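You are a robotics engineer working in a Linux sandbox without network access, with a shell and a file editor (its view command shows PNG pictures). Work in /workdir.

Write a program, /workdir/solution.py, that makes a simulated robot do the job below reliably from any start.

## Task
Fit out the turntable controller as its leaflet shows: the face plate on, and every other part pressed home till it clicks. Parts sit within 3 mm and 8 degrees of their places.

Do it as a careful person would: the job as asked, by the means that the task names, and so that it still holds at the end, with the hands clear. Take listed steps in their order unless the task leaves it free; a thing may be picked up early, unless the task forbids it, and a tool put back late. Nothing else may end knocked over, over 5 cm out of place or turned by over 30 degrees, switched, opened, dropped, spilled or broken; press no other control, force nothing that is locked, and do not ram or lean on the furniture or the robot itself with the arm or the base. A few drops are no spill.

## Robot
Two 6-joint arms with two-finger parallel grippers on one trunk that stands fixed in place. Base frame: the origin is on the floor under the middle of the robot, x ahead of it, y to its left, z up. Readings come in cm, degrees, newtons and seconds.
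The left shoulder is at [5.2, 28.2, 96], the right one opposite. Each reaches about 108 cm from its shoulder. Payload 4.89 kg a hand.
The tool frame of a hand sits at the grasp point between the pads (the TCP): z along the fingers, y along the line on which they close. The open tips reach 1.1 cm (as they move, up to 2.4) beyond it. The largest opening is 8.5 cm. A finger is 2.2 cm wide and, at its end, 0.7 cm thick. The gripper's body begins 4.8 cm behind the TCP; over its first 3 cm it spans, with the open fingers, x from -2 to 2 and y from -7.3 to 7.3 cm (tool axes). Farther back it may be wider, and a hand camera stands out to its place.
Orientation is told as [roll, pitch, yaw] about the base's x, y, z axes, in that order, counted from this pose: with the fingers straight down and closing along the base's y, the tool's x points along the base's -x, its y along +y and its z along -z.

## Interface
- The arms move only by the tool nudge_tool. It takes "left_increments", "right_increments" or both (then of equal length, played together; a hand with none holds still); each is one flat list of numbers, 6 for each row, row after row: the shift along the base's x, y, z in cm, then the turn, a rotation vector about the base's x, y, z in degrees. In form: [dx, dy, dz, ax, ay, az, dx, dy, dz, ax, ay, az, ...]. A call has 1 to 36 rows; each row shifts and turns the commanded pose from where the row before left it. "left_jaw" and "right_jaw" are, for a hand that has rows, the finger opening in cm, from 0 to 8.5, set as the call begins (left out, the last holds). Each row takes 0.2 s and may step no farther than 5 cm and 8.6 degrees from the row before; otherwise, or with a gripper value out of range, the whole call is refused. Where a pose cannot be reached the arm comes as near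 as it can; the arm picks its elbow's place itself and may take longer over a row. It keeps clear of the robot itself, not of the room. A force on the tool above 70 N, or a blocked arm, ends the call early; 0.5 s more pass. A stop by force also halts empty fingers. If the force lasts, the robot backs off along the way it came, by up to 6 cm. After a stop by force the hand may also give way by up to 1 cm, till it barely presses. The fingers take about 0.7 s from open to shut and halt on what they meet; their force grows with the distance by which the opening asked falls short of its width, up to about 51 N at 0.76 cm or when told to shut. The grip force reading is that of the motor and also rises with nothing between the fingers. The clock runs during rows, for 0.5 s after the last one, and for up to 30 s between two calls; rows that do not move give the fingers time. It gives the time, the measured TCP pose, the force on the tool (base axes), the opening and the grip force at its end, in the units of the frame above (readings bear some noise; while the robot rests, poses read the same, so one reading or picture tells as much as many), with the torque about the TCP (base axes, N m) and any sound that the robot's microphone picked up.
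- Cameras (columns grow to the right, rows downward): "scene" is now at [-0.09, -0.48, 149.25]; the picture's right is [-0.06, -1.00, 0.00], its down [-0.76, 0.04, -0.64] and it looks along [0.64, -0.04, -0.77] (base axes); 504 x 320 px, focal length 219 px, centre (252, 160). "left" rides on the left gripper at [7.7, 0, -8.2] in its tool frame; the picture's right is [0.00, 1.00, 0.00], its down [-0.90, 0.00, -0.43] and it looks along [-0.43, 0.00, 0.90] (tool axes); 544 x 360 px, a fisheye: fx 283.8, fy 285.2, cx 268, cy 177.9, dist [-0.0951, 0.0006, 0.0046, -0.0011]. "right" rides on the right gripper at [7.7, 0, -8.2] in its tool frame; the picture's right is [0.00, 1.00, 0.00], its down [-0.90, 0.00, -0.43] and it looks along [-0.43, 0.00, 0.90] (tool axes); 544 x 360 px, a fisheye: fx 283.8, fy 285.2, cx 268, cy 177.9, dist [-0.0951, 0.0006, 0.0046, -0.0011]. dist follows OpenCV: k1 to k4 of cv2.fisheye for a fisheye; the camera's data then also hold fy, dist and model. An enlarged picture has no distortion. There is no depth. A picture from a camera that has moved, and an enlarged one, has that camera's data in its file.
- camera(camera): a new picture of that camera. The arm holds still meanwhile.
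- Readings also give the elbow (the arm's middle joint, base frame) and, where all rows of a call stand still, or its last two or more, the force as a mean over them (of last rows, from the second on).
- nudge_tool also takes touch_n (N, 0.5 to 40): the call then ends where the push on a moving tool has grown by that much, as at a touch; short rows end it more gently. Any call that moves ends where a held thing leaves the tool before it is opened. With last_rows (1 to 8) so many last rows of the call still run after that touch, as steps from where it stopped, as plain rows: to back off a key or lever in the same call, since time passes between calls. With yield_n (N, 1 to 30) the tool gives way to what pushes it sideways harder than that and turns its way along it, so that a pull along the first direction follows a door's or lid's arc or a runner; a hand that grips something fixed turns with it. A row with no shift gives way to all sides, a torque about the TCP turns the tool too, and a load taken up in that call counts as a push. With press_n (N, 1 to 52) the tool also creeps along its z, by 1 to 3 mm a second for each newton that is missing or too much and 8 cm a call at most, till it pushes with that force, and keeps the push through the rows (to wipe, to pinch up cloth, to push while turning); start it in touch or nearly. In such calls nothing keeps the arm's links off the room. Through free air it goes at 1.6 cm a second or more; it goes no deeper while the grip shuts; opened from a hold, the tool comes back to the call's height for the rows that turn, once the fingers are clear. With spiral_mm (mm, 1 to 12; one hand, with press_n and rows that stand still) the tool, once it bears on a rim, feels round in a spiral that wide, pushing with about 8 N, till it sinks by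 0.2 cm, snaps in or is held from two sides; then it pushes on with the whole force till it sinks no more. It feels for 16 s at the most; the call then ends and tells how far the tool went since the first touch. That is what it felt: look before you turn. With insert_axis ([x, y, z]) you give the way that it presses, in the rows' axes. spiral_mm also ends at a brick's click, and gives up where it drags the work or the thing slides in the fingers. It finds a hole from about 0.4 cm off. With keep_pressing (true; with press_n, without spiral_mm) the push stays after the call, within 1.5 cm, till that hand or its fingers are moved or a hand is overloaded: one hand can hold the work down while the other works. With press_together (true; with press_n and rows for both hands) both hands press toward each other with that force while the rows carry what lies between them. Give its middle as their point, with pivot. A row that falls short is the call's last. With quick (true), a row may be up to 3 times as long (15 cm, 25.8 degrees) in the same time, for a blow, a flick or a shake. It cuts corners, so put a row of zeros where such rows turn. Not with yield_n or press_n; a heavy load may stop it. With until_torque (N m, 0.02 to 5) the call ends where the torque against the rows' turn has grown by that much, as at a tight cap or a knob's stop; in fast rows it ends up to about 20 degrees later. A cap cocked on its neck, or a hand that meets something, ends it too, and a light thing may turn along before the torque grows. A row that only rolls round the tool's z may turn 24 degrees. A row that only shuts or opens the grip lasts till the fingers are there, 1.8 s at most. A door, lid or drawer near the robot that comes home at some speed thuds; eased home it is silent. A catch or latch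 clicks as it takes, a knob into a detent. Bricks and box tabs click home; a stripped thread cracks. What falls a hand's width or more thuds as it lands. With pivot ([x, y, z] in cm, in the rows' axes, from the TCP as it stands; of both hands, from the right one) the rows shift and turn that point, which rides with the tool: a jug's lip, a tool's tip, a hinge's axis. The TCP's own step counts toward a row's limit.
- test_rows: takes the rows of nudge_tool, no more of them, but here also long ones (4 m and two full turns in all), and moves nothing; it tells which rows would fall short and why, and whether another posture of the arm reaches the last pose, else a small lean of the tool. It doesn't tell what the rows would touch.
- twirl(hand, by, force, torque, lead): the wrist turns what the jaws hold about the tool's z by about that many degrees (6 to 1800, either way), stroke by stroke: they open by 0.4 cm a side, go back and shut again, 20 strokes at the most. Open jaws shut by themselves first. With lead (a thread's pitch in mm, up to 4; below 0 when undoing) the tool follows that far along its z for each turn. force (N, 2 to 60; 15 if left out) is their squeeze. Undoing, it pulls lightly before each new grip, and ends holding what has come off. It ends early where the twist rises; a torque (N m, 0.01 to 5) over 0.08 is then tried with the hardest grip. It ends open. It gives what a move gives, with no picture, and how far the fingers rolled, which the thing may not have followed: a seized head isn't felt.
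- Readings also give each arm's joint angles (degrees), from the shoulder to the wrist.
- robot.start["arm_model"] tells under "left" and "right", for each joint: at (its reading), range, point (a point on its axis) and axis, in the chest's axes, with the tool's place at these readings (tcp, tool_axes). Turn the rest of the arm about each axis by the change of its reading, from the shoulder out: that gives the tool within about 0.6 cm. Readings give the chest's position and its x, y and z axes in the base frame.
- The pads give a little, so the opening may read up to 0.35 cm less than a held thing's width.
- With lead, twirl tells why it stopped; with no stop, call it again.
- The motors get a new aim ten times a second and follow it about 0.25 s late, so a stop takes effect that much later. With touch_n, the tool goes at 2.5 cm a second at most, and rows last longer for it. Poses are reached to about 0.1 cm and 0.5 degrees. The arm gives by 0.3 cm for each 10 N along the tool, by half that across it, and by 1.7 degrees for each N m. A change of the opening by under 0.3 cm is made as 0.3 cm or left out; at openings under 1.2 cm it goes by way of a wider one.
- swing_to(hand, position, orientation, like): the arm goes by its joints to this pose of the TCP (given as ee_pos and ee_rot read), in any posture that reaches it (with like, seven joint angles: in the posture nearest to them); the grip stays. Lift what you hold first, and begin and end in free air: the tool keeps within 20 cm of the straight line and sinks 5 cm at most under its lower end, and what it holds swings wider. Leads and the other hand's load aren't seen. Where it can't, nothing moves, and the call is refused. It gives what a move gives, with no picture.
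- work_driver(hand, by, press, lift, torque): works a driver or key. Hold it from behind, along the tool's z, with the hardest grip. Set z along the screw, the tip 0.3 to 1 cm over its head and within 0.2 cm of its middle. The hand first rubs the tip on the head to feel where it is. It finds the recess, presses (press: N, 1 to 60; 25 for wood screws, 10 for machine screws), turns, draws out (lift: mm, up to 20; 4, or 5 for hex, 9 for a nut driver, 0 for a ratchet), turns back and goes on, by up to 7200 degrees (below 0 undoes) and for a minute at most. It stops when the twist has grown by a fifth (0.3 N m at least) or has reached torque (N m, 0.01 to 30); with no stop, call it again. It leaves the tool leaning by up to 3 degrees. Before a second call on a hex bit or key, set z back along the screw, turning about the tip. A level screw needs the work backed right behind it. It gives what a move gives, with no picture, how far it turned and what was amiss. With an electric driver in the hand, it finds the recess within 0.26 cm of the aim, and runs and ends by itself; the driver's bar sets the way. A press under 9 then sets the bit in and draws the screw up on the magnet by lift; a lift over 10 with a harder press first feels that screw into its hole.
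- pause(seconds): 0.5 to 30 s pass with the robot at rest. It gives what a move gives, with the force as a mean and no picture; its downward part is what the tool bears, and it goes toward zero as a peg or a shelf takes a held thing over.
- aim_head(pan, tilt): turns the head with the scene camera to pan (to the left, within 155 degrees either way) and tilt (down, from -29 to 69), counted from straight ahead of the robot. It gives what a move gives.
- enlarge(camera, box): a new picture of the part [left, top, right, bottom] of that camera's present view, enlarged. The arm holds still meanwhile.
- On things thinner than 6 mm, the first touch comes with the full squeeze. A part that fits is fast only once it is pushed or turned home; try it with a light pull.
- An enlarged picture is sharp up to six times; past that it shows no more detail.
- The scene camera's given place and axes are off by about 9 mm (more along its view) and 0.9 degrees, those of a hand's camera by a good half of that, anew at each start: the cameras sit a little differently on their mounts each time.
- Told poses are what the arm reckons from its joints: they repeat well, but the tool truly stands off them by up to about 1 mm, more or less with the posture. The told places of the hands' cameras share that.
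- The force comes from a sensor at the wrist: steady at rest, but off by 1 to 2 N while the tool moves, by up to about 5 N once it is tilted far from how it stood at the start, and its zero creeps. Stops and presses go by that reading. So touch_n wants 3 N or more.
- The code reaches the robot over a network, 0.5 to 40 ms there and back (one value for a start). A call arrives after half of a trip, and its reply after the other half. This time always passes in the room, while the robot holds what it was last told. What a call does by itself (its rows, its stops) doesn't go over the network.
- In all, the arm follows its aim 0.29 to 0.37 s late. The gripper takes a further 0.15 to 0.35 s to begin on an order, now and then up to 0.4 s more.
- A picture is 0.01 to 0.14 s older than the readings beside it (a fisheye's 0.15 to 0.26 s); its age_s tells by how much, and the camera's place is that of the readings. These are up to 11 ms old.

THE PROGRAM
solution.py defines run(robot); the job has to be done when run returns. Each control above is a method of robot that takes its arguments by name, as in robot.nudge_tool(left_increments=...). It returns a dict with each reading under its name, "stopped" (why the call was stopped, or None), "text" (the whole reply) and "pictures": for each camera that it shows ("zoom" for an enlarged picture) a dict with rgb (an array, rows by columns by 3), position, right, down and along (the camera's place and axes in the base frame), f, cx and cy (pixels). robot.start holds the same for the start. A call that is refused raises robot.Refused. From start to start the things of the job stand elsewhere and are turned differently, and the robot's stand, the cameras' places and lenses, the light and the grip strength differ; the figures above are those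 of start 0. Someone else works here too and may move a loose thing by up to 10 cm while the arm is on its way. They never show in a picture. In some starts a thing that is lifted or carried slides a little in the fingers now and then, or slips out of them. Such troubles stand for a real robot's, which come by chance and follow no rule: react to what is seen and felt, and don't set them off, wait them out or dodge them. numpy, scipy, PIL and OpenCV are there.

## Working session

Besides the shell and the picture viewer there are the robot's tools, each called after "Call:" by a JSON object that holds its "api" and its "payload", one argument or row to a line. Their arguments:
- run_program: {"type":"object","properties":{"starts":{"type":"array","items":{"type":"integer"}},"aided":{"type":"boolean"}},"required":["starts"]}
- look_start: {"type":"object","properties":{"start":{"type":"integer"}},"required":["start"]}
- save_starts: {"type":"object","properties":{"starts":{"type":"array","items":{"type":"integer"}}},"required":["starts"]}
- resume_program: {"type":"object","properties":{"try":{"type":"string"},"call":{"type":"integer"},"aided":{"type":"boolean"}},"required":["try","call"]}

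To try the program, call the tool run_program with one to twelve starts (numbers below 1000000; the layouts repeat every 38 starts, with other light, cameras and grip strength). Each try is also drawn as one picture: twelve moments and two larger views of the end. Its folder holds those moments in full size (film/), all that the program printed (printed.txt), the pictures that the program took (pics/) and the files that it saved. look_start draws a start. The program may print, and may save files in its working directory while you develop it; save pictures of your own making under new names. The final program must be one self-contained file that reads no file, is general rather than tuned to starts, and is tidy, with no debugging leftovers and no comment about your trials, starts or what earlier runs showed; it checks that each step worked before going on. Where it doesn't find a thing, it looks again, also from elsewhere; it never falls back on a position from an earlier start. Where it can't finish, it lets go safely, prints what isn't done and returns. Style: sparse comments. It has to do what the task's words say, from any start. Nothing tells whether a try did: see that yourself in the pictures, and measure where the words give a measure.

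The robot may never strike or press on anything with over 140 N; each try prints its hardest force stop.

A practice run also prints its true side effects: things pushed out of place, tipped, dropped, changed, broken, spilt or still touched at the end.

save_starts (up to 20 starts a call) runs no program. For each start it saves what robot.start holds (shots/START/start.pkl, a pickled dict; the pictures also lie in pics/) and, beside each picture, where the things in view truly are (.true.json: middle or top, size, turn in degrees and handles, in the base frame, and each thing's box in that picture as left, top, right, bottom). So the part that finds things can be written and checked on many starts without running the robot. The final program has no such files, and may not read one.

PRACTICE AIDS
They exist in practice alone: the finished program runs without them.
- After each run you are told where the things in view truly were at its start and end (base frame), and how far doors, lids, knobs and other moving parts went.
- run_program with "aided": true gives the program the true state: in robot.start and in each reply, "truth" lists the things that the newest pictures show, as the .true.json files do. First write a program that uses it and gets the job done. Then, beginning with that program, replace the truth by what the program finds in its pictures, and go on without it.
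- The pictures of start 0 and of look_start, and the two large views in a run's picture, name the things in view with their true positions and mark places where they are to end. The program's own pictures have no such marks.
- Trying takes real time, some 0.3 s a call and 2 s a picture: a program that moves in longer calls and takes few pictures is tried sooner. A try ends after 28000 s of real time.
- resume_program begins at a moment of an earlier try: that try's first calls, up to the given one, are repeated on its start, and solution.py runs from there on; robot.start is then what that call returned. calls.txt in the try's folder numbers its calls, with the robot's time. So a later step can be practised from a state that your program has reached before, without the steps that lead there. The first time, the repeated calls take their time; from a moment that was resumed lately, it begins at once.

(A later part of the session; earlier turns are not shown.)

```bash
cd /workdir && ls runs | tail -30 && tail -40 runs/036_start20055/printed.txt
```

```text
030_start2049
030_start2050
030_start4107
030_start5213
030_start6329
030_start7460
030_start8563
030_start9677
031_start2048
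032_start2048
033_start2048
034_start2048
035_start2048
035_start2075
035_start2084
035_start2086
035_start2122
035_start2124
036_start20011
036_start20022
036_start20033
036_start20044
036_start20055
036_start20066
036_start20077
036_start20088
036_start20099
036_start20110
036_start20121
036_start20132
The knob was not gripped; looking for it again.
Stopped: GiveUp('the knob could not be fitted')
Not fitted: knob, knob, lens
```

```bash
cd /workdir && cat src/a_head.py src/e_arm.py src/f_room.py src/l_plan.py
```

```text
"""Fits out the turntable controller: finds each part, stands it up, and presses it home."""
import copy
import heapq
import itertools
import re

import cv2
import numpy as np
from scipy.optimize import least_squares
from scipy.spatial.transform import Rotation

X, Y, Z = np.eye(3)


# ---------------------------------------------------------------- poses

def unit(v):
    v = np.asarray(v, float)
    return v / np.maximum(np.linalg.norm(v, axis=-1, keepdims=True), 1e-12)


def turn(axis, degrees):
    return cv2.Rodrigues(unit(axis) * np.radians(degrees))[0]


def pose(R=None, p=(0, 0, 0)):
    T = np.eye(4)
    T[:3, :3] = np.eye(3) if R is None else R
    T[:3, 3] = p
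    return T


def inverse(T):
    return pose(T[:3, :3].T, -T[:3, :3].T @ T[:3, 3])


def carry(T, points):
    return np.asarray(points, float) @ T[:3, :3].T + T[:3, 3]


def shifted(T, by):
    return pose(T[:3, :3], T[:3, 3] + by)


def turn_between(A, B):
    """Rotation vector, in degrees about the base's axes, from pose A to pose B."""
    return Rotation.from_matrix(B[:3, :3] @ A[:3, :3].T).as_rotvec(degrees=True)


def angle(a, b):
    return np.degrees(np.arccos(np.clip(unit(a) @ unit(b), -1, 1)))


def swing(a, b):
    """The least rotation that takes direction a to direction b."""
    axis = np.cross(a, b)
    if np.linalg.norm(axis) < 1e-9:
        axis = np.cross(a, X if abs(unit(a)[0]) < 0.9 else Y)
    return turn(axis, angle(a, b))


def heading(T):
    return np.degrees(np.arctan2(T[1, 0], T[0, 0]))


def spaced(a, b, step):
    n = max(1, int(round(abs(b - a) / step)))
    return a + (b - a) * (np.arange(n) + 0.5) / n


# ---------------------------------------------------------------- the arms

DOWN = np.diag([-1.0, 1.0, -1.0])
MIRROR = np.diag([1.0, -1.0, 1.0, 1.0])
BASE = np.array([6.0, -42.0, 96.0])
UPPER, FORE, WRIST, SIDE, HAND = 42.5, 39.2, 10.0, 13.4, 24.2
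CAMERA = pose(np.array([[0, 1, 0], [-0.9029, 0, -0.4297], [-0.4297, 0, 0.9029]]).T, (7.7, 0, -8.15))
OPEN = 8.5


def tip_reach(opening):
    """How far the finger tips stand beyond the TCP."""
    return np.sqrt(5.75 ** 2 - (opening / 2 - 0.55) ** 2) - 3.3


def upright(yaw, lean=0.0):
    """Fingers down and the camera facing along yaw; a positive lean raises the camera."""
    return turn(Z, yaw) @ turn(Y, lean) @ DOWN


class Posture:
    """The joints that put a hand at pose T. The left arm mirrors the right one."""

    def __init__(self, side, T):
        flip = MIRROR if side == "left" else np.eye(4)
        T = flip @ T @ flip
        x, z = T[:3, 0], T[:3, 2]
        centre = T[:3, 3] - HAND * z - BASE
        self.pan = np.arctan2(centre[1], centre[0]) - np.arcsin(SIDE / max(np.hypot(*centre[:2]), SIDE))
        out = np.array([np.cos(self.pan), np.sin(self.pan), 0])
        across = np.array([-out[1], out[0], 0])
        pitch, bend = np.arctan2(z @ out, -z[2]), -np.arcsin(np.clip(z @ across, -1, 1))
        link = np.cos(pitch) * out + np.sin(pitch) * Z
        roll = np.arctan2(link @ T[:3, 1], -link @ x)
        self.wrist = np.degrees([pitch, bend, roll])
        far, high = centre @ out - WRIST * np.cos(pitch), centre[2] - WRIST * np.sin(pitch)
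        self.stretch = np.hypot(far, high)
        elbow = np.arccos(np.clip((self.stretch ** 2 - UPPER ** 2 - FORE ** 2) / (2 * UPPER * FORE), -1, 1))
        lift = np.arctan2(far, high) - np.arctan2(FORE * np.sin(elbow), UPPER + FORE * np.cos(elbow))
        self.ok = 18 < self.stretch < UPPER + FORE - 0.6 and abs(self.wrist[2]) < 170 and abs(self.wrist[1]) < 70
        joints = [UPPER * (np.sin(lift) * out + np.cos(lift) * Z), far * out + high * Z, centre]
        self.elbow, self.knuckle, self.centre = (carry(flip, BASE + j) for j in joints)
        self.across = flip[:3, :3] @ across


def pose_for(side, position, wrist):
    """The hand's pose at this position with the wrist's pitch, bend and roll as given."""
    flip = MIRROR if side == "left" else np.eye(4)
    local = turn(Y, -wrist[0]) @ turn(X, -wrist[1]) @ DOWN @ turn(Z, wrist[2])
    T = pose(DOWN, flip[:3, :3] @ position)
    for _ in range(6):
        T[:3, :3] = turn(Z, np.degrees(Posture("right", T).pan)) @ local
    return flip @ T @ flip


def glide(side, A, B, step=4.0, swivel=7.5):
    """Poses from A to B: a straight line, with the wrist's joints turning evenly."""
    a, b = Posture(side, A).wrist, Posture(side, B).wrist
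    n = max(np.linalg.norm(B[:3, 3] - A[:3, 3]) / step, np.linalg.norm(b - a) / swivel,
            np.linalg.norm(turn_between(A, B)) / swivel, 1)
    shares = np.linspace(0, 1, int(np.ceil(n)) + 1)[1:-1]
    return [pose_for(side, A[:3, 3] + s * (B[:3, 3] - A[:3, 3]), a + s * (b - a)) for s in shares] + [B]


def rows_along(start, poses):
    rows = []
    for T in poses:
        row = np.concatenate([T[:3, 3] - start[:3, 3], turn_between(start, T)])
        n = int(max(np.linalg.norm(row[:3]) / 4.8, np.linalg.norm(row[3:]) / 8.4)) + 1
        rows += [row / n] * n
        start = T
    return rows


# ---------------------------------------------------------------- keeping clear

def box(middle, size, T=np.eye(4)):
    """A box as one row: its middle, half sizes and axes, for a frame at pose T."""
    return np.concatenate([carry(T, middle), np.array(size) / 2, T[:3, :3].T.ravel()])[None]


def between(low, high, T=np.eye(4)):
    return box(np.add(low, high) / 2, np.abs(np.subtract(high, low)), T)


def moved(boxes, T):
    axes = boxes[:, 6:].reshape(-1, 3, 3) @ T[:3, :3].T
    return np.hstack([carry(T, boxes[:, :3]), boxes[:, 3:6], axes.reshape(-1, 9)])


def as_solids(boxes):
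    axes = boxes[:, 6:].reshape(-1, 3, 3)
    return [np.column_stack([np.vstack([a, -a]), np.concatenate([a @ b[:3], -a @ b[:3]]) + np.tile(b[3:6], 2)])
            for a, b in zip(axes, boxes)]


def clearance(A, B, shifts=np.zeros((1, 3)), enough=3.0):
    """The least gap between boxes A and boxes B, for each shift of A; negative where they overlap."""
    a, b = A[:, 6:].reshape(-1, 3, 3), B[:, 6:].reshape(-1, 3, 3)
    span_a = (np.abs(a) * A[:, 3:6, None]).sum(1) + np.ptp(shifts, axis=0) / 2 + enough
    span_b = (np.abs(b) * B[:, 3:6, None]).sum(1)
    apart = A[:, None, :3] + (shifts.min(0) + shifts.max(0)) / 2 - B[None, :, :3]
    i, j = np.nonzero((np.abs(apart) < span_a[:, None] + span_b[None]).all(2))
    if not len(i):
        return np.full(len(shifts), enough)
    a, b = a[i], b[j]
    axes = np.concatenate([a, b, np.cross(a[:, :, None], b[:, None]).reshape(-1, 9, 3)], 1)
    length = np.linalg.norm(axes, axis=2)
    axes = axes / np.maximum(length, 0.05)[..., None]
    radius = (np.abs(axes @ a.transpose(0, 2, 1)) * A[i, None, 3:6]).sum(2)
    radius += (np.abs(axes @ b.transpose(0, 2, 1)) * B[j, None, 3:6]).sum(2) + 99 * (length < 0.05)
    offset = axes @ (A[i, :3] - B[j, :3])[..., None] + axes @ shifts.T
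    return np.minimum((np.abs(offset) - radius[..., None]).max(1).min(0), enough)


def finger_boxes(opening):
    y, tip = opening / 2, tip_reach(opening)
    return np.vstack([between((-x, side * (y + inner), tip - top), (x, side * (y + outer), tip - end))
                      for side in (-1, 1) for x, inner, outer, top, end in (
                          (1.1, 0, 0.68, 3.75, 0), (0.75, 0.6, 1.35, 4, 0.55),
                          (1.95, 0.1, 1.45, 7.5, 3.85), (1.4, 1, 3.4, 7.5, 4.4))])


HAND_BODY = np.vstack([between((-2, -7.5, -10.3), (2, 7.5, -4.8)), between((-3.8, -3.8, -19), (3.8, 3.8, -8.8)),
                       between((-5.9, -1.8, -12.7), (-3.4, 1.8, -8.4)), between((3.7, -1, -13.2), (7, 1, -10.5)),
                       box((0, 0, -1.9), (2.9, 2.9, 3.3), CAMERA), between((-4.5, -4.5, -30), (4.5, 4.5, -19))])


def beam(p, q, width):
    return box((0, 0, 0), (width, width, np.linalg.norm(q - p) + width), pose(swing(Z, unit(q - p)), (p + q) / 2))


def body_boxes(side, T):
    """All of a hand at pose T but its fingers, with the wrist and the forearm."""
    arm = Posture(side, T)
    bend = arm.knuckle + SIDE * arm.across
    return np.vstack([moved(HAND_BODY, T), beam(bend, arm.centre, 9), beam(arm.knuckle, bend, 9),
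                      beam(arm.elbow, arm.knuckle, 9)])


def drum(middle, width, height, T):
    return np.vstack([box((0, 0, 0), (width, 0.42 * width, height), T @ pose(turn(Z, a), middle))
                      for a in (0, 45, 90, 135)])


def part_boxes(kind, T):
    return drum(kind.middle, *kind.size[1:], T) if kind.round else box(kind.middle, kind.size, T)


def chassis_boxes(T):
    boxes = [box((0, 0, PCB / 2), (21, 14.4, PCB), T), drum((*CAP_RING, PCB), 3.0, 1.6, T)]
    boxes += [box((*xy, PCB), (*np.add(bore, 0.64), 1.6), T) for xy, bore in BORES.values()]
    boxes += [drum((*xy, PCB), 1.86, 3.5, T) for xy in SHAFTS + (LAMP,)]
    boxes += [box((*xy, 5), (0.7, 0.7, 2.3), T) for xy in SHAFTS] + [box((*LAMP, 5), (1, 1, 1.3), T)]
    return np.vstack(boxes)


BOARD_SIZE = (62.0, 30.0, 0.9)
SHEET = pose(turn(X, -27), (0, -9.65, 0))


def leaflet_boxes(T):
    return np.vstack([between((-21, 0, 0), (21, 6, 29.8), T @ SHEET), between((-21, -3, 0), (21, 9.7, 13), T)])


# ---------------------------------------------------------------- planning a grasp

SHIFTS = np.array([(u, 0, s) for u in np.arange(-1.2, 1.21, 0.15) for s in np.arange(-0.6, 2.41, 0.1)])
LET_GO = 0.7


class Grip:
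    """One way of turning the hand to a part, with all the places where the fingers could then sit."""

    def __init__(self, kind, R, width, along):
        self.width = width
        ends = abs(R[2, 1]) > 0.5
        middle = kind.middle if ends else np.mean(kind.grip) * Z
        half = np.minimum(kind.size / 2, 1.6)
        if ends:
            face = [(x, y, 0) for x in spaced(-half[0], half[0], 0.15) for y in spaced(-half[1], half[1], 0.15)]
            points, cell = 0.7 * np.array(face), 0.008
        elif kind.round:
            points, cell = np.outer(spaced(*kind.grip, 0.05), Z) - middle, 0.065
        else:
            way = np.abs(np.cross(R[:, 1], Z))
            face = [a * way + z * Z for a in spaced(-half @ way, half @ way, 0.15) for z in spaced(*kind.grip, 0.15)]
            points, cell = np.array(face) - middle, 0.0225
        middle, on_pad = middle + along * X, (points @ R)[None] - SHIFTS[:, None]
        area = cell * ((np.abs(on_pad[..., 0]) < 1.0) & (on_pad[..., 2] < -0.03)).sum(1)
        useful = (area > 0.3) & (SHIFTS[:, 2] - ((kind.corners - middle) @ R[:, 2]).min() < 4.2)
        self.shifts = SHIFTS[useful]
        self.cost = 25 / np.minimum(area[useful], 3.5) + 3 * np.abs(self.shifts[:, 0]) + 2 * abs(along)
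        self.G = pose(R, middle - tip_reach(width) * R[:, 2])

    def at(self, i):
        """The tool's pose in the part's frame."""
        return self.G @ pose(p=self.shifts[i])

    def gaps(self, boxes, T, room, enough):
        """For each place of the fingers, how far these boxes of the tool stay from the room with the part at T."""
        tool = T @ self.G
        return clearance(moved(boxes, tool), room, self.shifts @ tool[:3, :3].T, enough)

    def fingers(self, margin):
        return np.vstack([finger_boxes(self.width)[::4], finger_boxes(self.width + margin)])


def grips(kind, up, steepest=66):
    """The grips on a part that come from above; up is the base's z in the part's frame."""
    closings = [X, -X, Y, -Y]
    if kind.round:
        first = unit(np.cross(Z, up)) if abs(up[2]) < 0.99 else X
        closings = [turn(Z, a) @ first for a in range(0, 360, 15)]
    for y in closings + [Z, -Z]:
        width = kind.size[np.abs(y).argmax()]
        if abs(y @ up) < 0.75 and width < 7:
            for a in np.arange(0, 360, 7.5):
                z = turn(y, a) @ (X if abs(y[2]) > 0.5 else -Z)
                if angle(z, -up) < steepest:
                    for along in (0, -4, 4, -8, 8) if kind.size[0] > 10 else (0,):
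                        yield np.column_stack([np.cross(y, z), y, z]), width, along


def pinches(kind, T, R):
    """Where fingers turned by R meet a part at pose T on two roughly opposite spots: cost, tool pose and width."""
    cloud = (carry(T, kind.shape.rows[:, :3]) - carry(T, kind.middle)) @ R
    for u, depth in itertools.product(np.arange(-1.6, 1.7, 0.4), cloud[:, 2].min() + np.arange(0.6, 2.7, 0.25)):
        on = cloud[(np.abs(cloud[:, 0] - u) < 1.1) & (cloud[:, 2] < depth)]
        if len(on) < 10 or not 0.9 < np.ptp(on[:, 1]) < 7:
            continue
        low, high = on[:, 1].min(), on[:, 1].max()
        a, b = on[on[:, 1] < low + 0.2].mean(0), on[on[:, 1] > high - 0.2].mean(0)
        hold = min(depth - max(a[2], b[2]), 1.1 - max(abs(a[0] - u), abs(b[0] - u)), 0.7)
        if hold > 0.2 and angle(b - a, Y) < 35:
            place = np.array([u, (low + high) / 2, depth - tip_reach(high - low)])
            cost = angle(b - a, Y) + 12 / hold + 4 * np.hypot(*(a + b)[::2] / 2)
            yield cost, pose(R, carry(T, kind.middle) + R @ place), high - low


def sides(closing):
    """The sides that a part can be laid on while the fingers close along this line."""
    ways = [X, Y] if abs(closing[2]) > 0.5 else [np.cross(closing, Z)]
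    return ways + [-way for way in ways]


def tight(gap, least, easy, weight):
    """The cost of a narrow gap."""
    return np.where(gap < least, np.inf, weight * np.clip((easy - gap) / (easy - least), 0, 1) ** 2)


def way_out(T):
    """The steepest way up that doesn't drag the fingers across what lies between them."""
    return unit(Z - T[2, 1] * T[:3, 1])


class Move:
    """A hand takes a part by a grasp, with its fingers open by gape, and brings it to a goal pose."""

    def __init__(self, hand, grasp, width, gape, goal, seated=False, rough=False):
        self.hand, self.grasp, self.width, self.gape = hand, grasp, width, gape
        self.goal, self.seated, self.rough = goal, seated, rough


class History:
    """The grips that failed on a part, the spots where it was set down, and how often it was only shifted."""

    def __init__(self):
        self.grips, self.spots, self.shifts = [], [], 0

    def failures(self, R):
        return sum(np.linalg.norm(R - other) < 0.5 for other in self.grips)


class Planner:
    """Finds the move that brings a part to its seat, or else to a better position on the board."""

    def __init__(self, bench, part, seat, history):
        self.bench, self.part, self.kind, self.seat, self.history = bench, part, part.kind, seat, history
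        self.room = np.vstack([bench.ground(), bench.standing()])
        self.clutter = bench.clutter(part)
        self.up = part.T[2, :3]
        self.turns = list(grips(self.kind, self.up))
        self.taken, self.refused = {}, {hand: [] for hand in bench.hands}

    def best(self):
        """The cheapest move that the arm can make. Each stage is worked out only when its turn may have come."""
        def stage(penalty, moves, *arguments):
            yield penalty + 20, None
            yield from ((penalty + max(cost, 20), move) for cost, move in moves(*arguments))

        stands, detour = self.up[2] > 0.9, 130 + 120 * self.history.shifts
        stages = [stage(0, self.to_seat, 0, 16), stage(20, self.to_seat, 16, 39),
                  stage(detour if stands else 50, self.to_board, [Z]),
                  stage(detour + 60 * stands, self.to_board, None), stage(detour + 80, self.to_board, [-Z]),
                  stage(detour + 250, self.pluck)]
        moves = heapq.merge(*stages, key=lambda entry: entry[0])
        return next((move for _, move in moves if move and self.feasible(move)), None)

    def taking(self, n):
        """A grip, and for each place of the fingers the cost of taking the part so and the opening for that."""
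        if n not in self.taken:
            grip, T = Grip(self.kind, *self.turns[n]), self.part.T
            cost, gape = np.full(len(grip.shifts), np.inf), 0
            tool = T @ grip.G
            if len(cost) and any(Posture(hand.side, tool).ok for hand in self.bench.hands):
                base = grip.cost + tight(grip.gaps(HAND_BODY, T, self.room, 2), 0.5, 2, 15)
                base += tight(grip.gaps(HAND_BODY, T, self.clutter, 1), -2, 0.6, 150)
                base += 0.15 * angle(tool[:3, 2], -Z) + 25 * abs(tool[2, 1])
                base += 60 * self.history.failures(tool[:3, :3])
                costs = [base + extra + tight(grip.gaps(grip.fingers(margin), T, self.room, 0.5), 0.04, 0.35, 14)
                         + tight(grip.gaps(grip.fingers(margin), T, self.clutter, 0.6), -1.2, 0.5, 250)
                         for margin, extra in ((1.7, 0), (0.8, 10))]
                cost, gape = np.minimum(*costs), grip.width + np.where(costs[0] <= costs[1], 1.7, 0.8)
            self.taken[n] = grip, cost, gape
        return self.taken[n]

    def reaching(self, hand, T):
        """The cost of a hand's posture at pose T."""
        arm = Posture(hand.side, T)
        if not arm.ok or not Posture(hand.side, shifted(T, 9 * Z)).ok:
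            return np.inf
        return 0.3 * max(abs(arm.wrist[2]) - 140, 0) + max(28 - arm.stretch, arm.stretch - 78, 0)

    def hands_for(self, grasp):
        tool = self.part.T @ grasp
        for hand in self.bench.hands:
            cost = self.reaching(hand, tool)
            if cost < np.inf and clearance(body_boxes(hand.side, tool), self.room)[0] > 0.45:
                yield hand, cost + 12 * (hand is not self.bench.hand), Posture(hand.side, tool).wrist

    def to_seat(self, least, most):
        spins = range(0, 360, 15) if self.kind.round else (0,) if self.part.name == "face plate" else (0, 180)
        options, known = [], {}
        for n, (R, _, along) in enumerate(self.turns):
            lean = angle(R[:, 2], -Z)
            if along or abs(R[2, 1]) > 0.5 or not least <= lean < most or not np.isfinite(self.taking(n)[1]).any():
                continue
            grip, taking, gape = self.taking(n)
            for goal in (self.seat @ pose(turn(Z, spin)) for spin in spins):
                key = tuple(np.round((goal @ grip.G)[:3].ravel(), 2) + 0.0)
                if key not in known:
                    known[key] = (tight(grip.gaps(grip.fingers(LET_GO), goal, self.room, 0.6), 0.1, 0.45, 20)
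                                  + tight(grip.gaps(HAND_BODY, goal, self.room, 2), 0.5, 2, 15))
                cost = taking + known[key] + 1.2 * lean if len(known[key]) == len(taking) else taking + np.inf
                i = cost.argmin()
                if cost[i] < np.inf:
                    options.append((cost[i], grip.at(i), grip.width, gape[i], goal))
        moves, best = [], np.inf
        for cost, grasp, width, gape, goal in sorted(options, key=lambda option: option[0]):
            if len(moves) > 40 and cost > best + 15:
                break
            for hand, effort, wrist in self.hands_for(grasp):
                effort += self.reaching(hand, goal @ grasp)
                effort += 0.02 * np.linalg.norm(wrist - Posture(hand.side, goal @ grasp).wrist)
                effort += 0.01 * np.linalg.norm(wrist - Posture(hand.side, hand.T).wrist)
                if effort < np.inf:
                    moves.append((cost + effort, Move(hand, grasp, width, gape, goal, seated=True)))
                    best = min(best, cost + effort)
        return sorted(moves, key=lambda entry: entry[0])

    def to_board(self, ups):
        """Moves that set the part down on a free spot, with one of these directions upward, or else on its side."""
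        floor, options = box((0, 0, -5), (200, 200, 10)), []
        for n, (R, _, _) in enumerate(self.turns):
            for up in ups or sides(R[:, 1]):
                lean = angle(R[:, 2], -up)
                if lean > 66 or not np.isfinite(self.taking(n)[1]).any():
                    continue
                grip, taking, gape = self.taking(n)
                rest = pose(swing(up, Z))
                rest[:3, 3] = -carry(rest, self.kind.middle) * (1, 1, 0) - lowest(self.kind, rest) * Z
                squat = carry(rest, self.kind.corners)[:, 2].max() < min(self.kind.size[:2]) * 1.3
                cost = taking + 0.15 * lean + tight(grip.gaps(HAND_BODY, rest, floor, 2), 0.5, 2, 15)
                cost += tight(grip.gaps(grip.fingers(0)[:6], rest, floor, 0.5), -0.35 if squat else 0.03, 0.3, 22)
                cost += 40 * self.history.shifts * (up @ self.up > 0.9)
                i = cost.argmin()
                if cost[i] < np.inf:
                    options += [(cost[i] + effort, hand, grip.at(i), grip.width, gape[i], rest, wrist)
                                for hand, effort, wrist in self.hands_for(grip.at(i))]
        spots, yaws = self.free_spots() if options else [], heading(self.bench.board) + np.arange(0, 360, 18)
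        for cost, hand, grasp, width, gape, rest, wrist in sorted(options, key=lambda option: option[0])[:25]:
            goals = []
            for dislike, spot in spots:
                for goal in (pose(turn(Z, yaw), spot) @ rest for yaw in yaws):
                    arm = Posture(hand.side, goal @ grasp)
                    if arm.ok:
                        goals.append((dislike + 0.03 * np.linalg.norm(arm.wrist - wrist), goal))
            goals = (goal for _, goal in sorted(goals, key=lambda entry: entry[0]) if self.lands_clear(goal))
            goals = (goal for goal in goals if self.roomy(hand, goal @ grasp, width + 2) and self.can_go_on(goal))
            for _, goal in zip(range(2), goals):
                yield cost, Move(hand, grasp, width, gape, goal)

    def pluck(self):
        """Moves for a part that leaves no room for a proper grip: it is pinched anyhow and put on a free spot."""
        T, options = self.part.T, []
        if self.part.name == "face plate" and not self.bench.on_chassis(self.part.point):
            return []
        for yaw, lean, roll in itertools.product(range(0, 360, 15), (0, 20, -20), (0, 20, -20)):
            R = upright(yaw, lean) @ turn(X, roll)
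            extra = 0.3 * angle(R[:, 2], -Z) + 60 * self.history.failures(R)
            options += [(cost + extra, tool, width) for cost, tool, width in pinches(self.kind, T, R)]
        goals = [shifted(T, spot - (*self.part.point[:2], lowest(self.kind, T))) for _, spot in self.free_spots()]
        goals, moves = list(filter(self.lands_clear, goals)), []
        for cost, tool, width in sorted(options, key=lambda option: option[0]):
            if len(moves) > 30:
                break
            fingers = moved(finger_boxes(width + 0.5), tool)
            gap = clearance(fingers, self.room, enough=0.5)[0]
            if gap < 0 or clearance(fingers, self.part.boxes())[0] < 0:
                continue
            grasp = inverse(T) @ tool
            for hand, effort, _ in self.hands_for(grasp):
                goal = next((goal for goal in goals if self.roomy(hand, goal @ grasp, width + 2)), None)
                if goal is not None:
                    move = Move(hand, grasp, width, width + 0.5 + gap, goal, rough=True)
                    moves.append((cost + effort + 40 * (0.5 - gap), move))
        return sorted(moves, key=lambda entry: entry[0])

    def spare_place(self, move, origin):
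        """Where to stand a part that would not go in."""
        goals = filter(self.lands_clear, (pose(move.goal[:3, :3], spot) for _, spot in self.free_spots()))
        return next((T for T in goals if self.roomy(move.hand, T @ move.grasp, move.width + 2)), origin)

    def lands_clear(self, goal):
        corners = carry(inverse(self.bench.board) @ goal, np.clip(self.kind.corners, -5.5, 5.5))
        gap = clearance(part_boxes(self.kind, goal), np.vstack([self.clutter, self.room[2:]]))[0]
        return gap > 1 and (np.abs(corners[:, :2]) < np.array(BOARD_SIZE[:2]) / 2 - 0.5).all()

    def roomy(self, hand, T, opening):
        if self.reaching(hand, T) > 4:
            return False
        boxes = hand.boxes(T, opening)
        return clearance(boxes, self.clutter)[0] > 0.6 and clearance(boxes, self.room[2:])[0] > 1.2

    def can_go_on(self, goal):
        """Whether a part that is laid on its side there could next be taken from its top end, to be stood up."""
        if abs(goal[2, 2]) > 0.5:
            return True
        R = upright(np.degrees(np.arctan2(-goal[1, 2], -goal[0, 2])), -35)
        T = pose(R, carry(goal, self.kind.middle) - 2 * R[:, 2])
        return any(self.roomy(hand, T, min(self.kind.size[0] + 2, OPEN)) for hand in self.bench.hands)

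    def free_spots(self):
        """Places on the board with room round them, and how ill each would serve."""
        bench = self.bench
        spots = carry(bench.board, [(x, y, 0) for x in range(-27, 28, 2) for y in range(-11, 12, 2)])
        others = np.vstack([bench.standing(), self.clutter])
        room = clearance(box((0, 0, 1.5), (0.1, 0.1, 1)), others, spots, 9) - min(self.kind.radius, 3)
        base = min((hand.base for hand in bench.hands), key=lambda base: np.linalg.norm(base - self.seat[:3, 3]))
        far = np.linalg.norm((spots - base)[:, :2], axis=1)
        dislike = -3 * np.minimum(room, 5) + 0.5 * np.maximum(np.maximum(far - 82, 38 - far), 0)
        dislike += 0.08 * sum(np.linalg.norm(spots - end, axis=1) for end in (self.part.point, self.seat[:3, 3]))
        for used in self.history.spots:
            dislike += 12 * (np.linalg.norm((spots - used)[:, :2], axis=1) < 4.5)
        chosen = []
        for i in np.argsort(dislike):
            if room[i] > 1.5 and len(chosen) < 14 and all(np.linalg.norm(spots[i] - s) > 4.5 for _, s in chosen):
                chosen.append((dislike[i], spots[i]))
        return chosen

    def feasible(self, move):
        """Whether the arm stays clear on its way down to both ends, and can go from one to the other."""
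        bench, hand = self.bench, move.hand
        take, put = self.part.T @ move.grasp, move.goal @ move.grasp
        ends, refused = np.stack([take, put])[:, :3, :3], self.refused[hand]
        if len(refused) > 12 or any(np.linalg.norm(ends - other) < 0.5 for other in refused):
            return False
        rise = np.array([1.2, 3, 5.5])[:, None]
        for T, opening, way in ((take, move.gape, way_out(take)), (put, move.width + LET_GO, Z)):
            if clearance(body_boxes(hand.side, T), self.room, np.vstack([0 * Z, rise * way])).min() < 0.45:
                return False
            if clearance(moved(finger_boxes(opening), T), self.room, rise * way).min() < 0.05:
                return False
        above = [bench.over(hand, T, OPEN) for T in (take, shifted(put, 4 * Z))]
        across = next(bench.routes(hand, *above), None)
        there = next(bench.routes(hand, bench.over(hand, hand.T), above[0]), None)
        if across is None or there is None:
            return False
        bench.use(hand)
        there = next(bench.routes(hand, bench.over(hand, hand.T), above[0]), there)
        if hand.can(there + [take] * 3 + above[:1] * 3 + across + [put]):
            return True
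        refused.append(ends)
        return False
```

```bash
cd /workdir && cat src/m_work.py src/j_hand.py
```

```text
# ---------------------------------------------------------------- doing the job

FORCES = 8, 17, 27, 38, 45, 52


class Step:
    """A part, its pose on the chassis, and how far it sinks from where it first meets its seat."""

    def __init__(self, name, xy, height=PCB, depth=RIM - PCB):
        self.name, self.seat, self.depth = name, pose(p=(*xy, height)), depth
        self.kind, self.snaps = KINDS[name], name != "face plate"

    def nearest(self, T):
        """The seat, spun as far as the part's symmetry allows towards pose T on the chassis."""
        if self.kind.round:
            return pose(swing(T[:3, 2], Z) @ T[:3, :3], self.seat[:3, 3])
        return self.seat @ pose(turn(Z, 180 * (self.snaps and T[0, 0] < 0)))

    def stages(self, chassis, T):
        """The poses near T that the part has when it is home, half in, and on the rim."""
        seat = self.nearest(inverse(chassis) @ T)
        return [chassis @ shifted(seat, up * self.depth * Z) for up in (0, 0.5, 1)]

    def misplaced(self, T):
        """How far a part at pose T is from the seat: sideways, upward and in degrees."""
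        off = T[:3, 3] - self.seat[:3, 3]
        return np.hypot(*off[:2]), off[2], np.linalg.norm(turn_between(T, self.nearest(T)))

    def entered(self, T):
        aside, above, turned = self.misplaced(T)
        return aside < 0.3 and above < (self.depth + 0.15 if self.snaps else 0.8) and turned < 11

    def home(self, T):
        aside, above, turned = self.misplaced(T)
        return aside < 0.25 and above < 0.2 and turned < 6


LEAFLET = [Step("relay", BORES["relay"][0]), Step("capacitor", CAP_RING),
           Step("fuse carrier", BORES["fuse 1"][0]), Step("fuse carrier", BORES["fuse 2"][0]),
           Step("short plug", BORES["short"][0]), Step("long plug", BORES["long"][0]), Step("timer", BORES["timer"][0]),
           Step("face plate", (0, LAMP[1]), 3.35, 1.55), Step("knob", SHAFTS[0], 5.0, 1.15),
           Step("knob", SHAFTS[1], 5.0, 1.15), Step("lens", LAMP, 4.87, 0.85)]


def overlap(kind, T, view):
    """How well a part at pose T covers the patch of its colour: 0 to 1."""
    outline = outline_near(view, kind.colour, carry(T, kind.middle), 0.5)
    if outline is None:
        return 0.0
    a, b = cv2.convexHull(outline), cv2.convexHull(np.float32(view.project(carry(T, kind.corners))))
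    return cv2.intersectConvexConvex(a, b)[0] / max(cv2.contourArea(a), cv2.contourArea(b))


class Fitter:
    def __init__(self, robot):
        self.bench = Bench(robot)
        self.step = None

    # -- finding and taking

    def fetch(self):
        """A loose part for this step, looked at closely; the bench is searched anew while there is none."""
        bench, name, colour = self.bench, self.step.name, self.step.kind.colour
        for again in range(4):
            if again and not (again == 2 and self.search_chassis(bench.chassis)):
                bench.loose = [part for part in bench.loose if part.colour != colour]
                bench.survey(wide=again > 1)
            while True:
                known = [part for part in bench.loose if part.name == name]
                if known:
                    return known[0]
                unknown = [part for part in bench.loose if part.colour == colour and part.name is None]
                if not unknown:
                    break
                bench.inspect(unknown[0])
        return None

    def search_chassis(self, T, views=None):
        bench = self.bench
        views = views or bench.review()
        return bench.search_chassis(self.step.name, views, self.step.stages(bench.chassis, T))

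    def recover(self, part, T, views=None):
        """Looks for a part that was last known at pose T, and then for whatever else has moved."""
        bench, point = self.bench, carry(T, part.kind.middle)
        if bench.on_chassis(point, 1 + part.kind.radius) and self.search_chassis(T, views):
            return
        landed = shifted(T, (bench.level - lowest(part.kind, T)) * Z)
        guess = Part(part.colour, np.array([*point[:2], bench.level + 0.8]), T=landed)
        bench.loose.insert(0, guess)
        if bench.on_chassis(point) or not bench.inspect(guess):
            bench.survey()

    def confirm(self, part, view):
        """Checks that a part still lies where it was seen, and sharpens its pose."""
        give = (0.5, 0.5, 0.08), (1.5, 1.5, 8)
        T, support = firm_match(part.kind.shape, part.T, [view], 0.3, give, 0.45)
        plain = part.colour != "white" and not self.bench.on_chassis(part.point, 1.5)
        if support < 0.25 or (plain and support + overlap(part.kind, T, view) < 1.05):
            return False
        part.put(T)
        return True

    def pick(self, part, move):
        bench, hand = self.bench, move.hand
        if not bench.travel(hand, bench.over(hand, part.T @ move.grasp, OPEN), OPEN):
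            return False
        if not self.confirm(part, hand.photo(part.point, part.kind.radius + 2.2, bench.screens())):
            return False
        goal = part.T @ move.grasp
        way = way_out(goal)
        hand.send([STILL] * 3, jaw=move.gape)
        near = shifted(goal, 0.6 * way)
        if hand.slide(shifted(goal, 4.5 * way)) and hand.slide(near, 0.5, touch_n=5):
            hand.settle(near, 0.15)
            if not hand.slide(goal, 0.1, rest=1, touch_n=4):
                hand.slide(shifted(hand.T, 0.12 * way), rest=1)
        if np.linalg.norm(hand.T[:3, 3] - goal[:3, 3]) < 0.45:
            hand.grip(0)
            if (0.7 if move.rough else move.width - 0.35) < hand.opening < move.width + 0.35:
                held = inverse(hand.T) @ part.T
                R = swing(held[:3, :3] @ move.grasp[:3, 1], Y) @ held[:3, :3]
                part.put(pose(R, carry(held, part.kind.middle) * (1, 0, 1) - R @ part.kind.middle))
                bench.loose.remove(part)
                hand.load = part
                hand.slide(shifted(hand.T, 1.5 * way), 0.5)
                return True
            hand.grip(move.gape)
        hand.slide(shifted(hand.T, 3 * way), 1)
        return False

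    def check_load(self, hand, view, slack):
        """Measures how the part sits in the fingers, where it may have slid; tells whether it was made out."""
        part, view = hand.load, view.within(hand.T)

        def fit(slid, swung, slack):
            R = turn(Y, swung)
            guess = pose(R, part.point - R @ part.point + slid) @ part.T
            give = (slack, 0.05, slack), (1, 30 * slack, 1)
            return match(part.kind.shape, guess, [view], (0.14, 0.09, 0.05, 0.03), give)

        T, support = fit(0 * Z, 0, slack)
        if support < 0.33:
            slides = 0 * Z, 0.4 * Z, 0.8 * Z, 1.3 * Z, -0.4 * Z, 0.4 * X, -0.4 * X
            others = [fit(slid, swung, 0.3) for slid in slides for swung in (0, 13, -13, 26, -26)]
            T, support = max([(T, support)] + [f for f in others if f[1] > support + 0.28], key=lambda f: f[1])
        if support > 0.25:
            part.put(T)
        return support > 0.25

    def fits_at(self, hand, T):
        """Whether the hand, without its load, has room at pose T."""
        bench = self.bench
        boxes = np.vstack([body_boxes(hand.side, T), moved(finger_boxes(hand.opening), T)])
        return Posture(hand.side, T).ok and clearance(boxes, np.vstack([bench.ground(), bench.standing()]))[0] > -0.12

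    # -- putting down

    def let_go(self, hand, wider):
        part, hand.load = hand.load, None
        part.put(hand.T @ part.T)
        hand.grip(hand.opening + wider)
        hand.slide(shifted(hand.T, 2.5 * Z), 0.8)
        return part

    def set_down(self, hand, goal, tool, doubted=False):
        """Lowers the load till it touches: to the goal, or if it sits ill in the fingers with the hand at pose tool."""
        bench, part = self.bench, hand.load
        if not bench.travel(hand, bench.over(hand, tool)):
            tool = shifted(hand.T, (tool[2, 3] - hand.T[2, 3]) * Z)
        seen = self.check_load(hand, hand.photo(carry(hand.T, part.point), part.kind.radius + 1.2), 0.2)
        now = (hand.T @ part.T)[:3, :3]
        better = pose(swing(now @ goal[2, :3], Z) @ now, goal[:3, 3]) @ inverse(part.T)
        if seen and np.linalg.norm(better[:3, 3] - tool[:3, 3]) < 2.5 and self.fits_at(hand, better):
            tool = better
        hand.slide(pose(tool[:3, :3], (*tool[:2, 3], max(hand.T[2, 3], tool[2, 3] + 1.5))))
        if hand.slide(shifted(tool, 0.6 * Z), 0.4, touch_n=5):
            hand.slide(shifted(tool, -1.2 * Z), 0.07, touch_n=3)
        self.let_go(hand, 1.6)
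        placed, tipped = at_rest(part.kind, part.T)
        if seen and not doubted and tipped < 12 and abs(lowest(part.kind, placed) - bench.level) < 0.5:
            part.put(shifted(placed, (bench.level - lowest(part.kind, placed)) * Z))
            bench.loose.insert(0, part)
        else:
            self.recover(part, part.T)

    def line_up(self, hand, step):
        """Brings the load just over its seat, by what the camera shows of both. Gives the hand's pose for home."""
        bench, part, chassis = self.bench, hand.load, self.bench.chassis
        for round_ in range(4):
            view = hand.photo(carry(chassis, step.seat[:3, 3] + step.depth * Z), 7 if round_ else 9)
            if not self.check_load(hand, view, 0.1 if round_ else 0.2):
                return None
            view.blockers += part.kind.shape.placed(hand.T @ part.T)
            chassis, support = firm_match(bench.assembly, chassis, [view], 0.3, CHASSIS_GIVE, 0.6)
            goal = chassis @ step.nearest(inverse(chassis) @ hand.T @ part.T) @ inverse(part.T)
            if support < 0.4 or not self.fits_at(hand, goal):
                return None
            off = hand.T[:3, 3] - goal[:3, 3]
            if np.hypot(*off[:2]) < 0.3 and off[2] < step.depth + 0.9:
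                hand.settle(shifted(goal, max(off[2], step.depth + 0.25) * Z), 0.08)
                return goal
            hand.slide(shifted(goal, max(off[2], step.depth + 0.5) * Z))
            hand.slide(shifted(goal, (step.depth + 0.5) * Z), 0.4, rest=3, touch_n=5)
        return None

    def insert(self, move, step):
        """Presses the load into its seat and lets go. Tells whether it clicked; None if it is still held."""
        bench, hand = self.bench, move.hand
        if not bench.travel(hand, bench.over(hand, move.goal @ move.grasp)):
            return None
        for _ in range(2):
            goal = self.line_up(hand, step)
            if goal is None:
                return None
            if not step.snaps:
                hand.slide(shifted(goal, 0.3 * Z), 0.15, touch_n=4)
            clicked = hand.press(FORCES if step.snaps else FORCES[:1], goal[2, 3] + (0.35 if step.kind.round else -1))
            if clicked or (clicked is not None and hand.T[2, 3] - goal[2, 3] < 0.45):
                self.let_go(hand, LET_GO)
                return clicked
            hand.slide(shifted(hand.T, (step.depth + 0.3) * Z), 0.3)
            hand.slide(shifted(goal, (step.depth + 0.7) * Z), 0.3, rest=3, touch_n=5)
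        return None

    def poke(self, strokes):
        """Of strokes (start, way), takes the first with room and brings shut finger tips just over its start.

        Gives the hand and the way, or None.
        """
        bench, choices = self.bench, []
        room, clutter = bench.standing(), bench.clutter()
        for (rank, (start, way)), hand, yaw in itertools.product(enumerate(strokes), bench.hands, range(0, 360, 30)):
            T = pose(upright(heading(bench.chassis) + yaw), start + (tip_reach(0) + 0.5) * Z)
            arm, boxes = Posture(hand.side, T), hand.boxes(T, 0)
            gap = clearance(boxes, room, np.outer((0, 0.5, 1), way) - 0.5 * Z, 1.0).min()
            gap += clearance(boxes, clutter, enough=0.3)[0]
            if arm.ok:
                dislike = 8 * rank + 20 * (hand is not bench.hand) + 0.1 * abs(arm.wrist[2]) - 100 * gap
                choices.append((dislike, hand, T, way))
        for _, hand, T, way in sorted(choices, key=lambda choice: choice[0])[:4]:
            bench.use(hand)
            if bench.travel(hand, bench.over(hand, T, OPEN), 0):
                hand.slide(T, 0.4, touch_n=5)
                hand.settle(pose(T[:3, :3], (*T[:2, 3], hand.T[2, 3])), 0.12)
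                return hand, way
        return None, None

    def push(self, part, step):
        """Presses a part that stands in its seat with the shut finger tips. Tells whether it clicked."""
        hand, _ = self.poke([(carry(part.T, (0 if step.snaps else 2.9, 0, part.kind.size[2])), -step.depth / 2 * Z)])
        if hand is None:
            return False
        clicked = hand.press(FORCES if step.snaps else FORCES[:2])
        hand.slide(shifted(hand.T, 3 * Z), 1)
        return clicked

    def shove(self, part):
        """Slides a face plate that lies against the chassis along it, so that an end comes to stand out."""
        middle = np.array([*part.point[:2], self.bench.level])
        outward = middle - self.bench.chassis[:3, 3]
        along = unit(part.T[:3, 0] * (1, 1, 0))
        along *= np.copysign(1, along @ outward)
        aside = unit(outward - (outward @ along) * along)
        hand, way = self.poke([(middle - behind * way + out * aside, (behind - 5.5) * way)
                               for way in (along, -along) for behind in (11.7, 15) for out in (1.6, 0.6)])
        if hand:
            hand.slide(shifted(hand.T, way), 0.4, touch_n=4)
            hand.slide(shifted(hand.T, 3 * Z - 0.5 * unit(way)), 1)
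            part.put(shifted(part.T, 5 * unit(way)))

    # -- the steps

    def check(self, part, step, clicked, pushed):
        """Looks at a part that was left in its seat. If it is home it joins the assembly, else it is loose again."""
        bench = self.bench
        seat = step.nearest(inverse(bench.chassis) @ part.T)
        views = bench.review(step.kind.shape.placed(seat))
        fits = [match(step.kind.shape, T, list(views.values()), (0.14, 0.08, 0.05, 0.03), (0.3, 5))
                for T in step.stages(bench.chassis, part.T)]
        T, support = max(fits, key=lambda fit: fit[1])
        seen, local = support > 0.58, inverse(bench.chassis) @ T
        if clicked or (seen and step.home(local) and (pushed or not step.snaps)):
            part.put(seat)
            bench.fitted.append(part)
            bench.assembly = bench.assembly.joined(step.kind.shape, seat)
            bench.record = views
            return True
        if seen and step.entered(local):
            part.put(T)
            bench.loose.insert(0, part)
        else:
            self.recover(part, part.T, views)
        return False

    def handle(self, part, step, history):
        """Makes one move with a part. Tells whether it clicked; None if it wasn't left in its seat."""
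        bench, origin = self.bench, part.T
        planner = Planner(bench, part, bench.chassis @ step.seat, history)
        move = planner.best()
        if (move is None or move.rough) and bench.inspect_round(part):
            return None
        if move is None:
            bench.loose.remove(part)
            beside = bench.on_chassis(part.point, 4.5) and not bench.on_chassis(part.point)
            if step.name == "face plate" and beside and abs(part.T[2, 0]) < 0.35:
                self.shove(part)
            self.recover(part, part.T)
            return None
        hand = move.hand
        try:
            if not self.pick(part, move):
                print(f"The {step.name} was not gripped; looking for it again.")
                history.grips.append((origin @ move.grasp)[:3, :3])
                bench.loose.remove(part)
                self.recover(part, origin)
            elif not move.seated:
                history.shifts += not move.rough and move.goal[2, :3] @ origin[2, :3] > 0.9
                history.spots.append(carry(move.goal, part.kind.middle))
                self.set_down(hand, move.goal, move.goal @ move.grasp, doubted=move.rough)
            else:
                clicked = self.insert(move, step)
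                if clicked is not None:
                    return clicked
                print(f"The {step.name} did not go in; setting it down for a new grip.")
                history.grips.append((origin @ move.grasp)[:3, :3])
                place = planner.spare_place(move, origin)
                history.spots.append(place[:3, 3])
                self.set_down(hand, place, place @ move.grasp, doubted=True)
                bench.review()
        except Slipped:
            print(f"The {step.name} slipped out of the fingers; looking for it.")
            self.let_go(hand, 0)
            self.recover(part, part.T)
        return None

    def fit(self, step):
        bench, history, pushes = self.bench, History(), 0
        self.step = step
        for _ in range(14):
            part = self.fetch()
            if part is None:
                break
            push = pushes < 2 and step.entered(inverse(bench.chassis) @ part.T)
            pushes = pushes + 1 if push else 0
            if push:
                bench.loose.remove(part)
            clicked = self.push(part, step) if push else self.handle(part, step, history)
            if clicked is not None and self.check(part, step, clicked, push):
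                return True
        return False

    def work(self):
        bench = self.bench
        bench.find_board()
        bench.find_chassis()
        bench.use(bench.hand)
        bench.survey()
        bench.record = bench.review()
        for step in LEAFLET:
            if not self.fit(step):
                raise GiveUp(f"the {step.name} could not be fitted")

    def missing(self):
        """The steps that are not done, or whose parts the last views no longer show in their seats."""
        views = [view.within(view.chassis) for view in self.bench.record.values()]
        there = [not views or match(part.kind.shape, part.T, views, (0.08, 0.05, 0.03), (0.1, 2))[1] > 0.44
                 for part in self.bench.fitted]
        return [step for step, seen in itertools.zip_longest(LEAFLET, there) if not seen]

    def finish(self):
        """Lowers whatever is still held, lets go of it and takes both hands away."""
        bench = self.bench
        for hand in bench.hands:
            if hand.load:
                hand.load = None
                hand.slide(shifted(hand.T, -12 * Z), 0.3, touch_n=4)
                hand.grip(hand.opening + 1.5)
        leave = bench.park if len(bench.fitted) == len(LEAFLET) else bench.withdraw
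        for hand in sorted(bench.hands, key=lambda hand: hand is not bench.hand):
            leave(hand)


def run(robot):
    fitter = Fitter(robot)
    try:
        fitter.work()
    except Exception as reason:
        print("Stopped:", repr(reason))
    fitter.finish()
    left = [step.name for step in fitter.missing()]
    print("Not fitted: " + ", ".join(left) if left else "All parts are fitted.")

# ---------------------------------------------------------------- working a hand

STILL = np.zeros(6)


class Slipped(Exception):
    """What a hand held has left its fingers."""


class Hand:
    """One arm with its gripper and camera."""

    def __init__(self, robot, side):
        self.robot, self.side = robot, side
        self.base = BASE * (1, -1 if side == "left" else 1, 1)
        self.lens = robot.start["pictures"][side]
        self.correction, self.cast = np.eye(4), np.zeros(2)
        self.calibrated = self.parked = False
        self.load = None
        self.clicks = 0
        self.read(robot.start)

    def read(self, reply):
        R = Rotation.from_euler("xyz", reply[self.side + "_ee_rot"], degrees=True).as_matrix()
        self.T = pose(R @ DOWN, reply[self.side + "_ee_pos"])
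        self.opening = reply[self.side + "_opening"]
        self.stopped = reply.get("stopped")
        self.clicks += bool(re.search("heard:.*(snap|click)", reply.get("text", "")))

    def send(self, rows, jaw=None, **options):
        """Plays rows; tells whether they ran to their end."""
        self.parked = False
        if jaw is not None:
            options[self.side + "_jaw"] = float(np.clip(jaw, 0, OPEN))
        for i in range(0, len(rows), 36):
            options[self.side + "_increments"] = np.ravel(rows[i:i + 36]).tolist()
            self.read(self.robot.nudge_tool(**options))
            if self.load and (self.opening < 0.6 or "left the tool" in str(self.stopped)):
                raise Slipped
            if self.stopped:
                return False
        return True

    def can(self, poses):
        """Asks the robot whether the arm can follow these poses."""
        stops = [self.T] + poses[:-1:min(len(poses) // 35 + 1, 3)][-35:] + poses[-1:]
        rows = [[*(B[:3, 3] - A[:3, 3]), *turn_between(A, B)] for A, B in zip(stops, stops[1:])]
        try:
            return "short" not in self.robot.test_rows(**{self.side + "_increments": np.ravel(rows).tolist()})["text"]
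        except self.robot.Refused:
            return True

    def slide(self, T, step=3.0, rest=0, **options):
        """Goes to T in a straight line, in rows of about so many cm."""
        row = np.concatenate([T[:3, 3] - self.T[:3, 3], turn_between(self.T, T)])
        n = int(max(np.linalg.norm(row[:3]) / step, np.linalg.norm(row[3:]) / 5)) + 1
        return self.send([row / n] * n + [STILL] * rest, **options)

    def rise(self, by):
        """Shifts upward; where the arm would meet itself, the wrist straightens. Tells whether it ran unhindered."""
        top = shifted(self.T, by)
        free = self.slide(top)
        for keep in (0.9, 0.7):
            if free and top[2, 3] - self.T[2, 3] > 0.5:
                straighter = pose_for(self.side, top[:3, 3], Posture(self.side, self.T).wrist * (keep, keep, 1))
                free = not self.can([straighter]) or self.slide(straighter)
        return free

    def settle(self, T, within):
        """Works off what the arm is short of pose T, sideways and in its turn."""
        for _ in range(3):
            if np.linalg.norm((T - self.T)[:2, 3]) < within and np.linalg.norm(turn_between(self.T, T)) < 1.2:
                break
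            self.slide(T, 1.0, rest=1)

    def grip(self, opening):
        self.send([STILL] * 5, jaw=opening)

    def bear(self, force, **options):
        """Pushes down with this force; gives how far the hand sank."""
        height = self.T[2, 3]
        self.send([STILL] * (6 if 3 < force < 50 else 9), press_n=force, insert_axis=[0, 0, -1], **options)
        return height - self.T[2, 3]

    def press(self, forces, rim=np.inf):
        """Pushes down, harder step by step, till there is a click, and eases off.

        A load that sticks above the height rim feels round for its hole.
        Tells whether it clicked; None if it found no hole.
        """
        clicks, lost = self.clicks, False
        for n, force in enumerate(forces):
            sticks = self.bear(force) < 0.055 and self.T[2, 3] > rim
            if n == 1 and sticks and self.clicks == clicks:
                found = self.bear(force, spiral_mm=4) > 0.12 or "sank" in str(self.stopped) or self.clicks > clicks
                lost = not found and self.bear(forces[2]) < 0.11
            if lost or self.clicks > clicks:
                break
        self.bear(3)
        return self.clicks > clicks or (None if lost else False)

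    def boxes(self, T, opening=None):
        """The room that the hand takes at pose T, with what it holds."""
        boxes = [body_boxes(self.side, T), moved(finger_boxes(self.opening if opening is None else opening), T)]
        return np.vstack(boxes + ([part_boxes(self.load.kind, T @ self.load.T)] if self.load else []))

    def photo(self, point, radius, blockers=()):
        """An enlarged picture of so many cm round a point."""
        q, lens = carry(inverse(self.T @ CAMERA @ self.correction), point), self.lens
        off = np.arctan2(np.hypot(*q[:2]), q[2])
        off *= np.polyval([*lens["dist"][::-1], 1], off ** 2)
        middle = (lens["cx"], lens["cy"]) + off * unit(q[:2]) * (lens["f"], lens["fy"])
        half, size = lens["f"] * np.arctan2(radius, np.linalg.norm(q)), np.array(lens["rgb"].shape[1::-1])
        middle = np.clip(middle, 0.3 * half, size - 0.3 * half)
        corners = np.concatenate([np.maximum(middle - half, 0), np.minimum(middle + half, size)])
        picture = self.robot.enlarge(camera=self.side, box=corners.tolist())["pictures"]["zoom"]
        own = as_solids(moved(np.vstack([finger_boxes(self.opening), HAND_BODY[:1]]), self.T))
        view = View(picture, self.correction, own + list(blockers), self.cast)
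        view.hand = self
        return view
```

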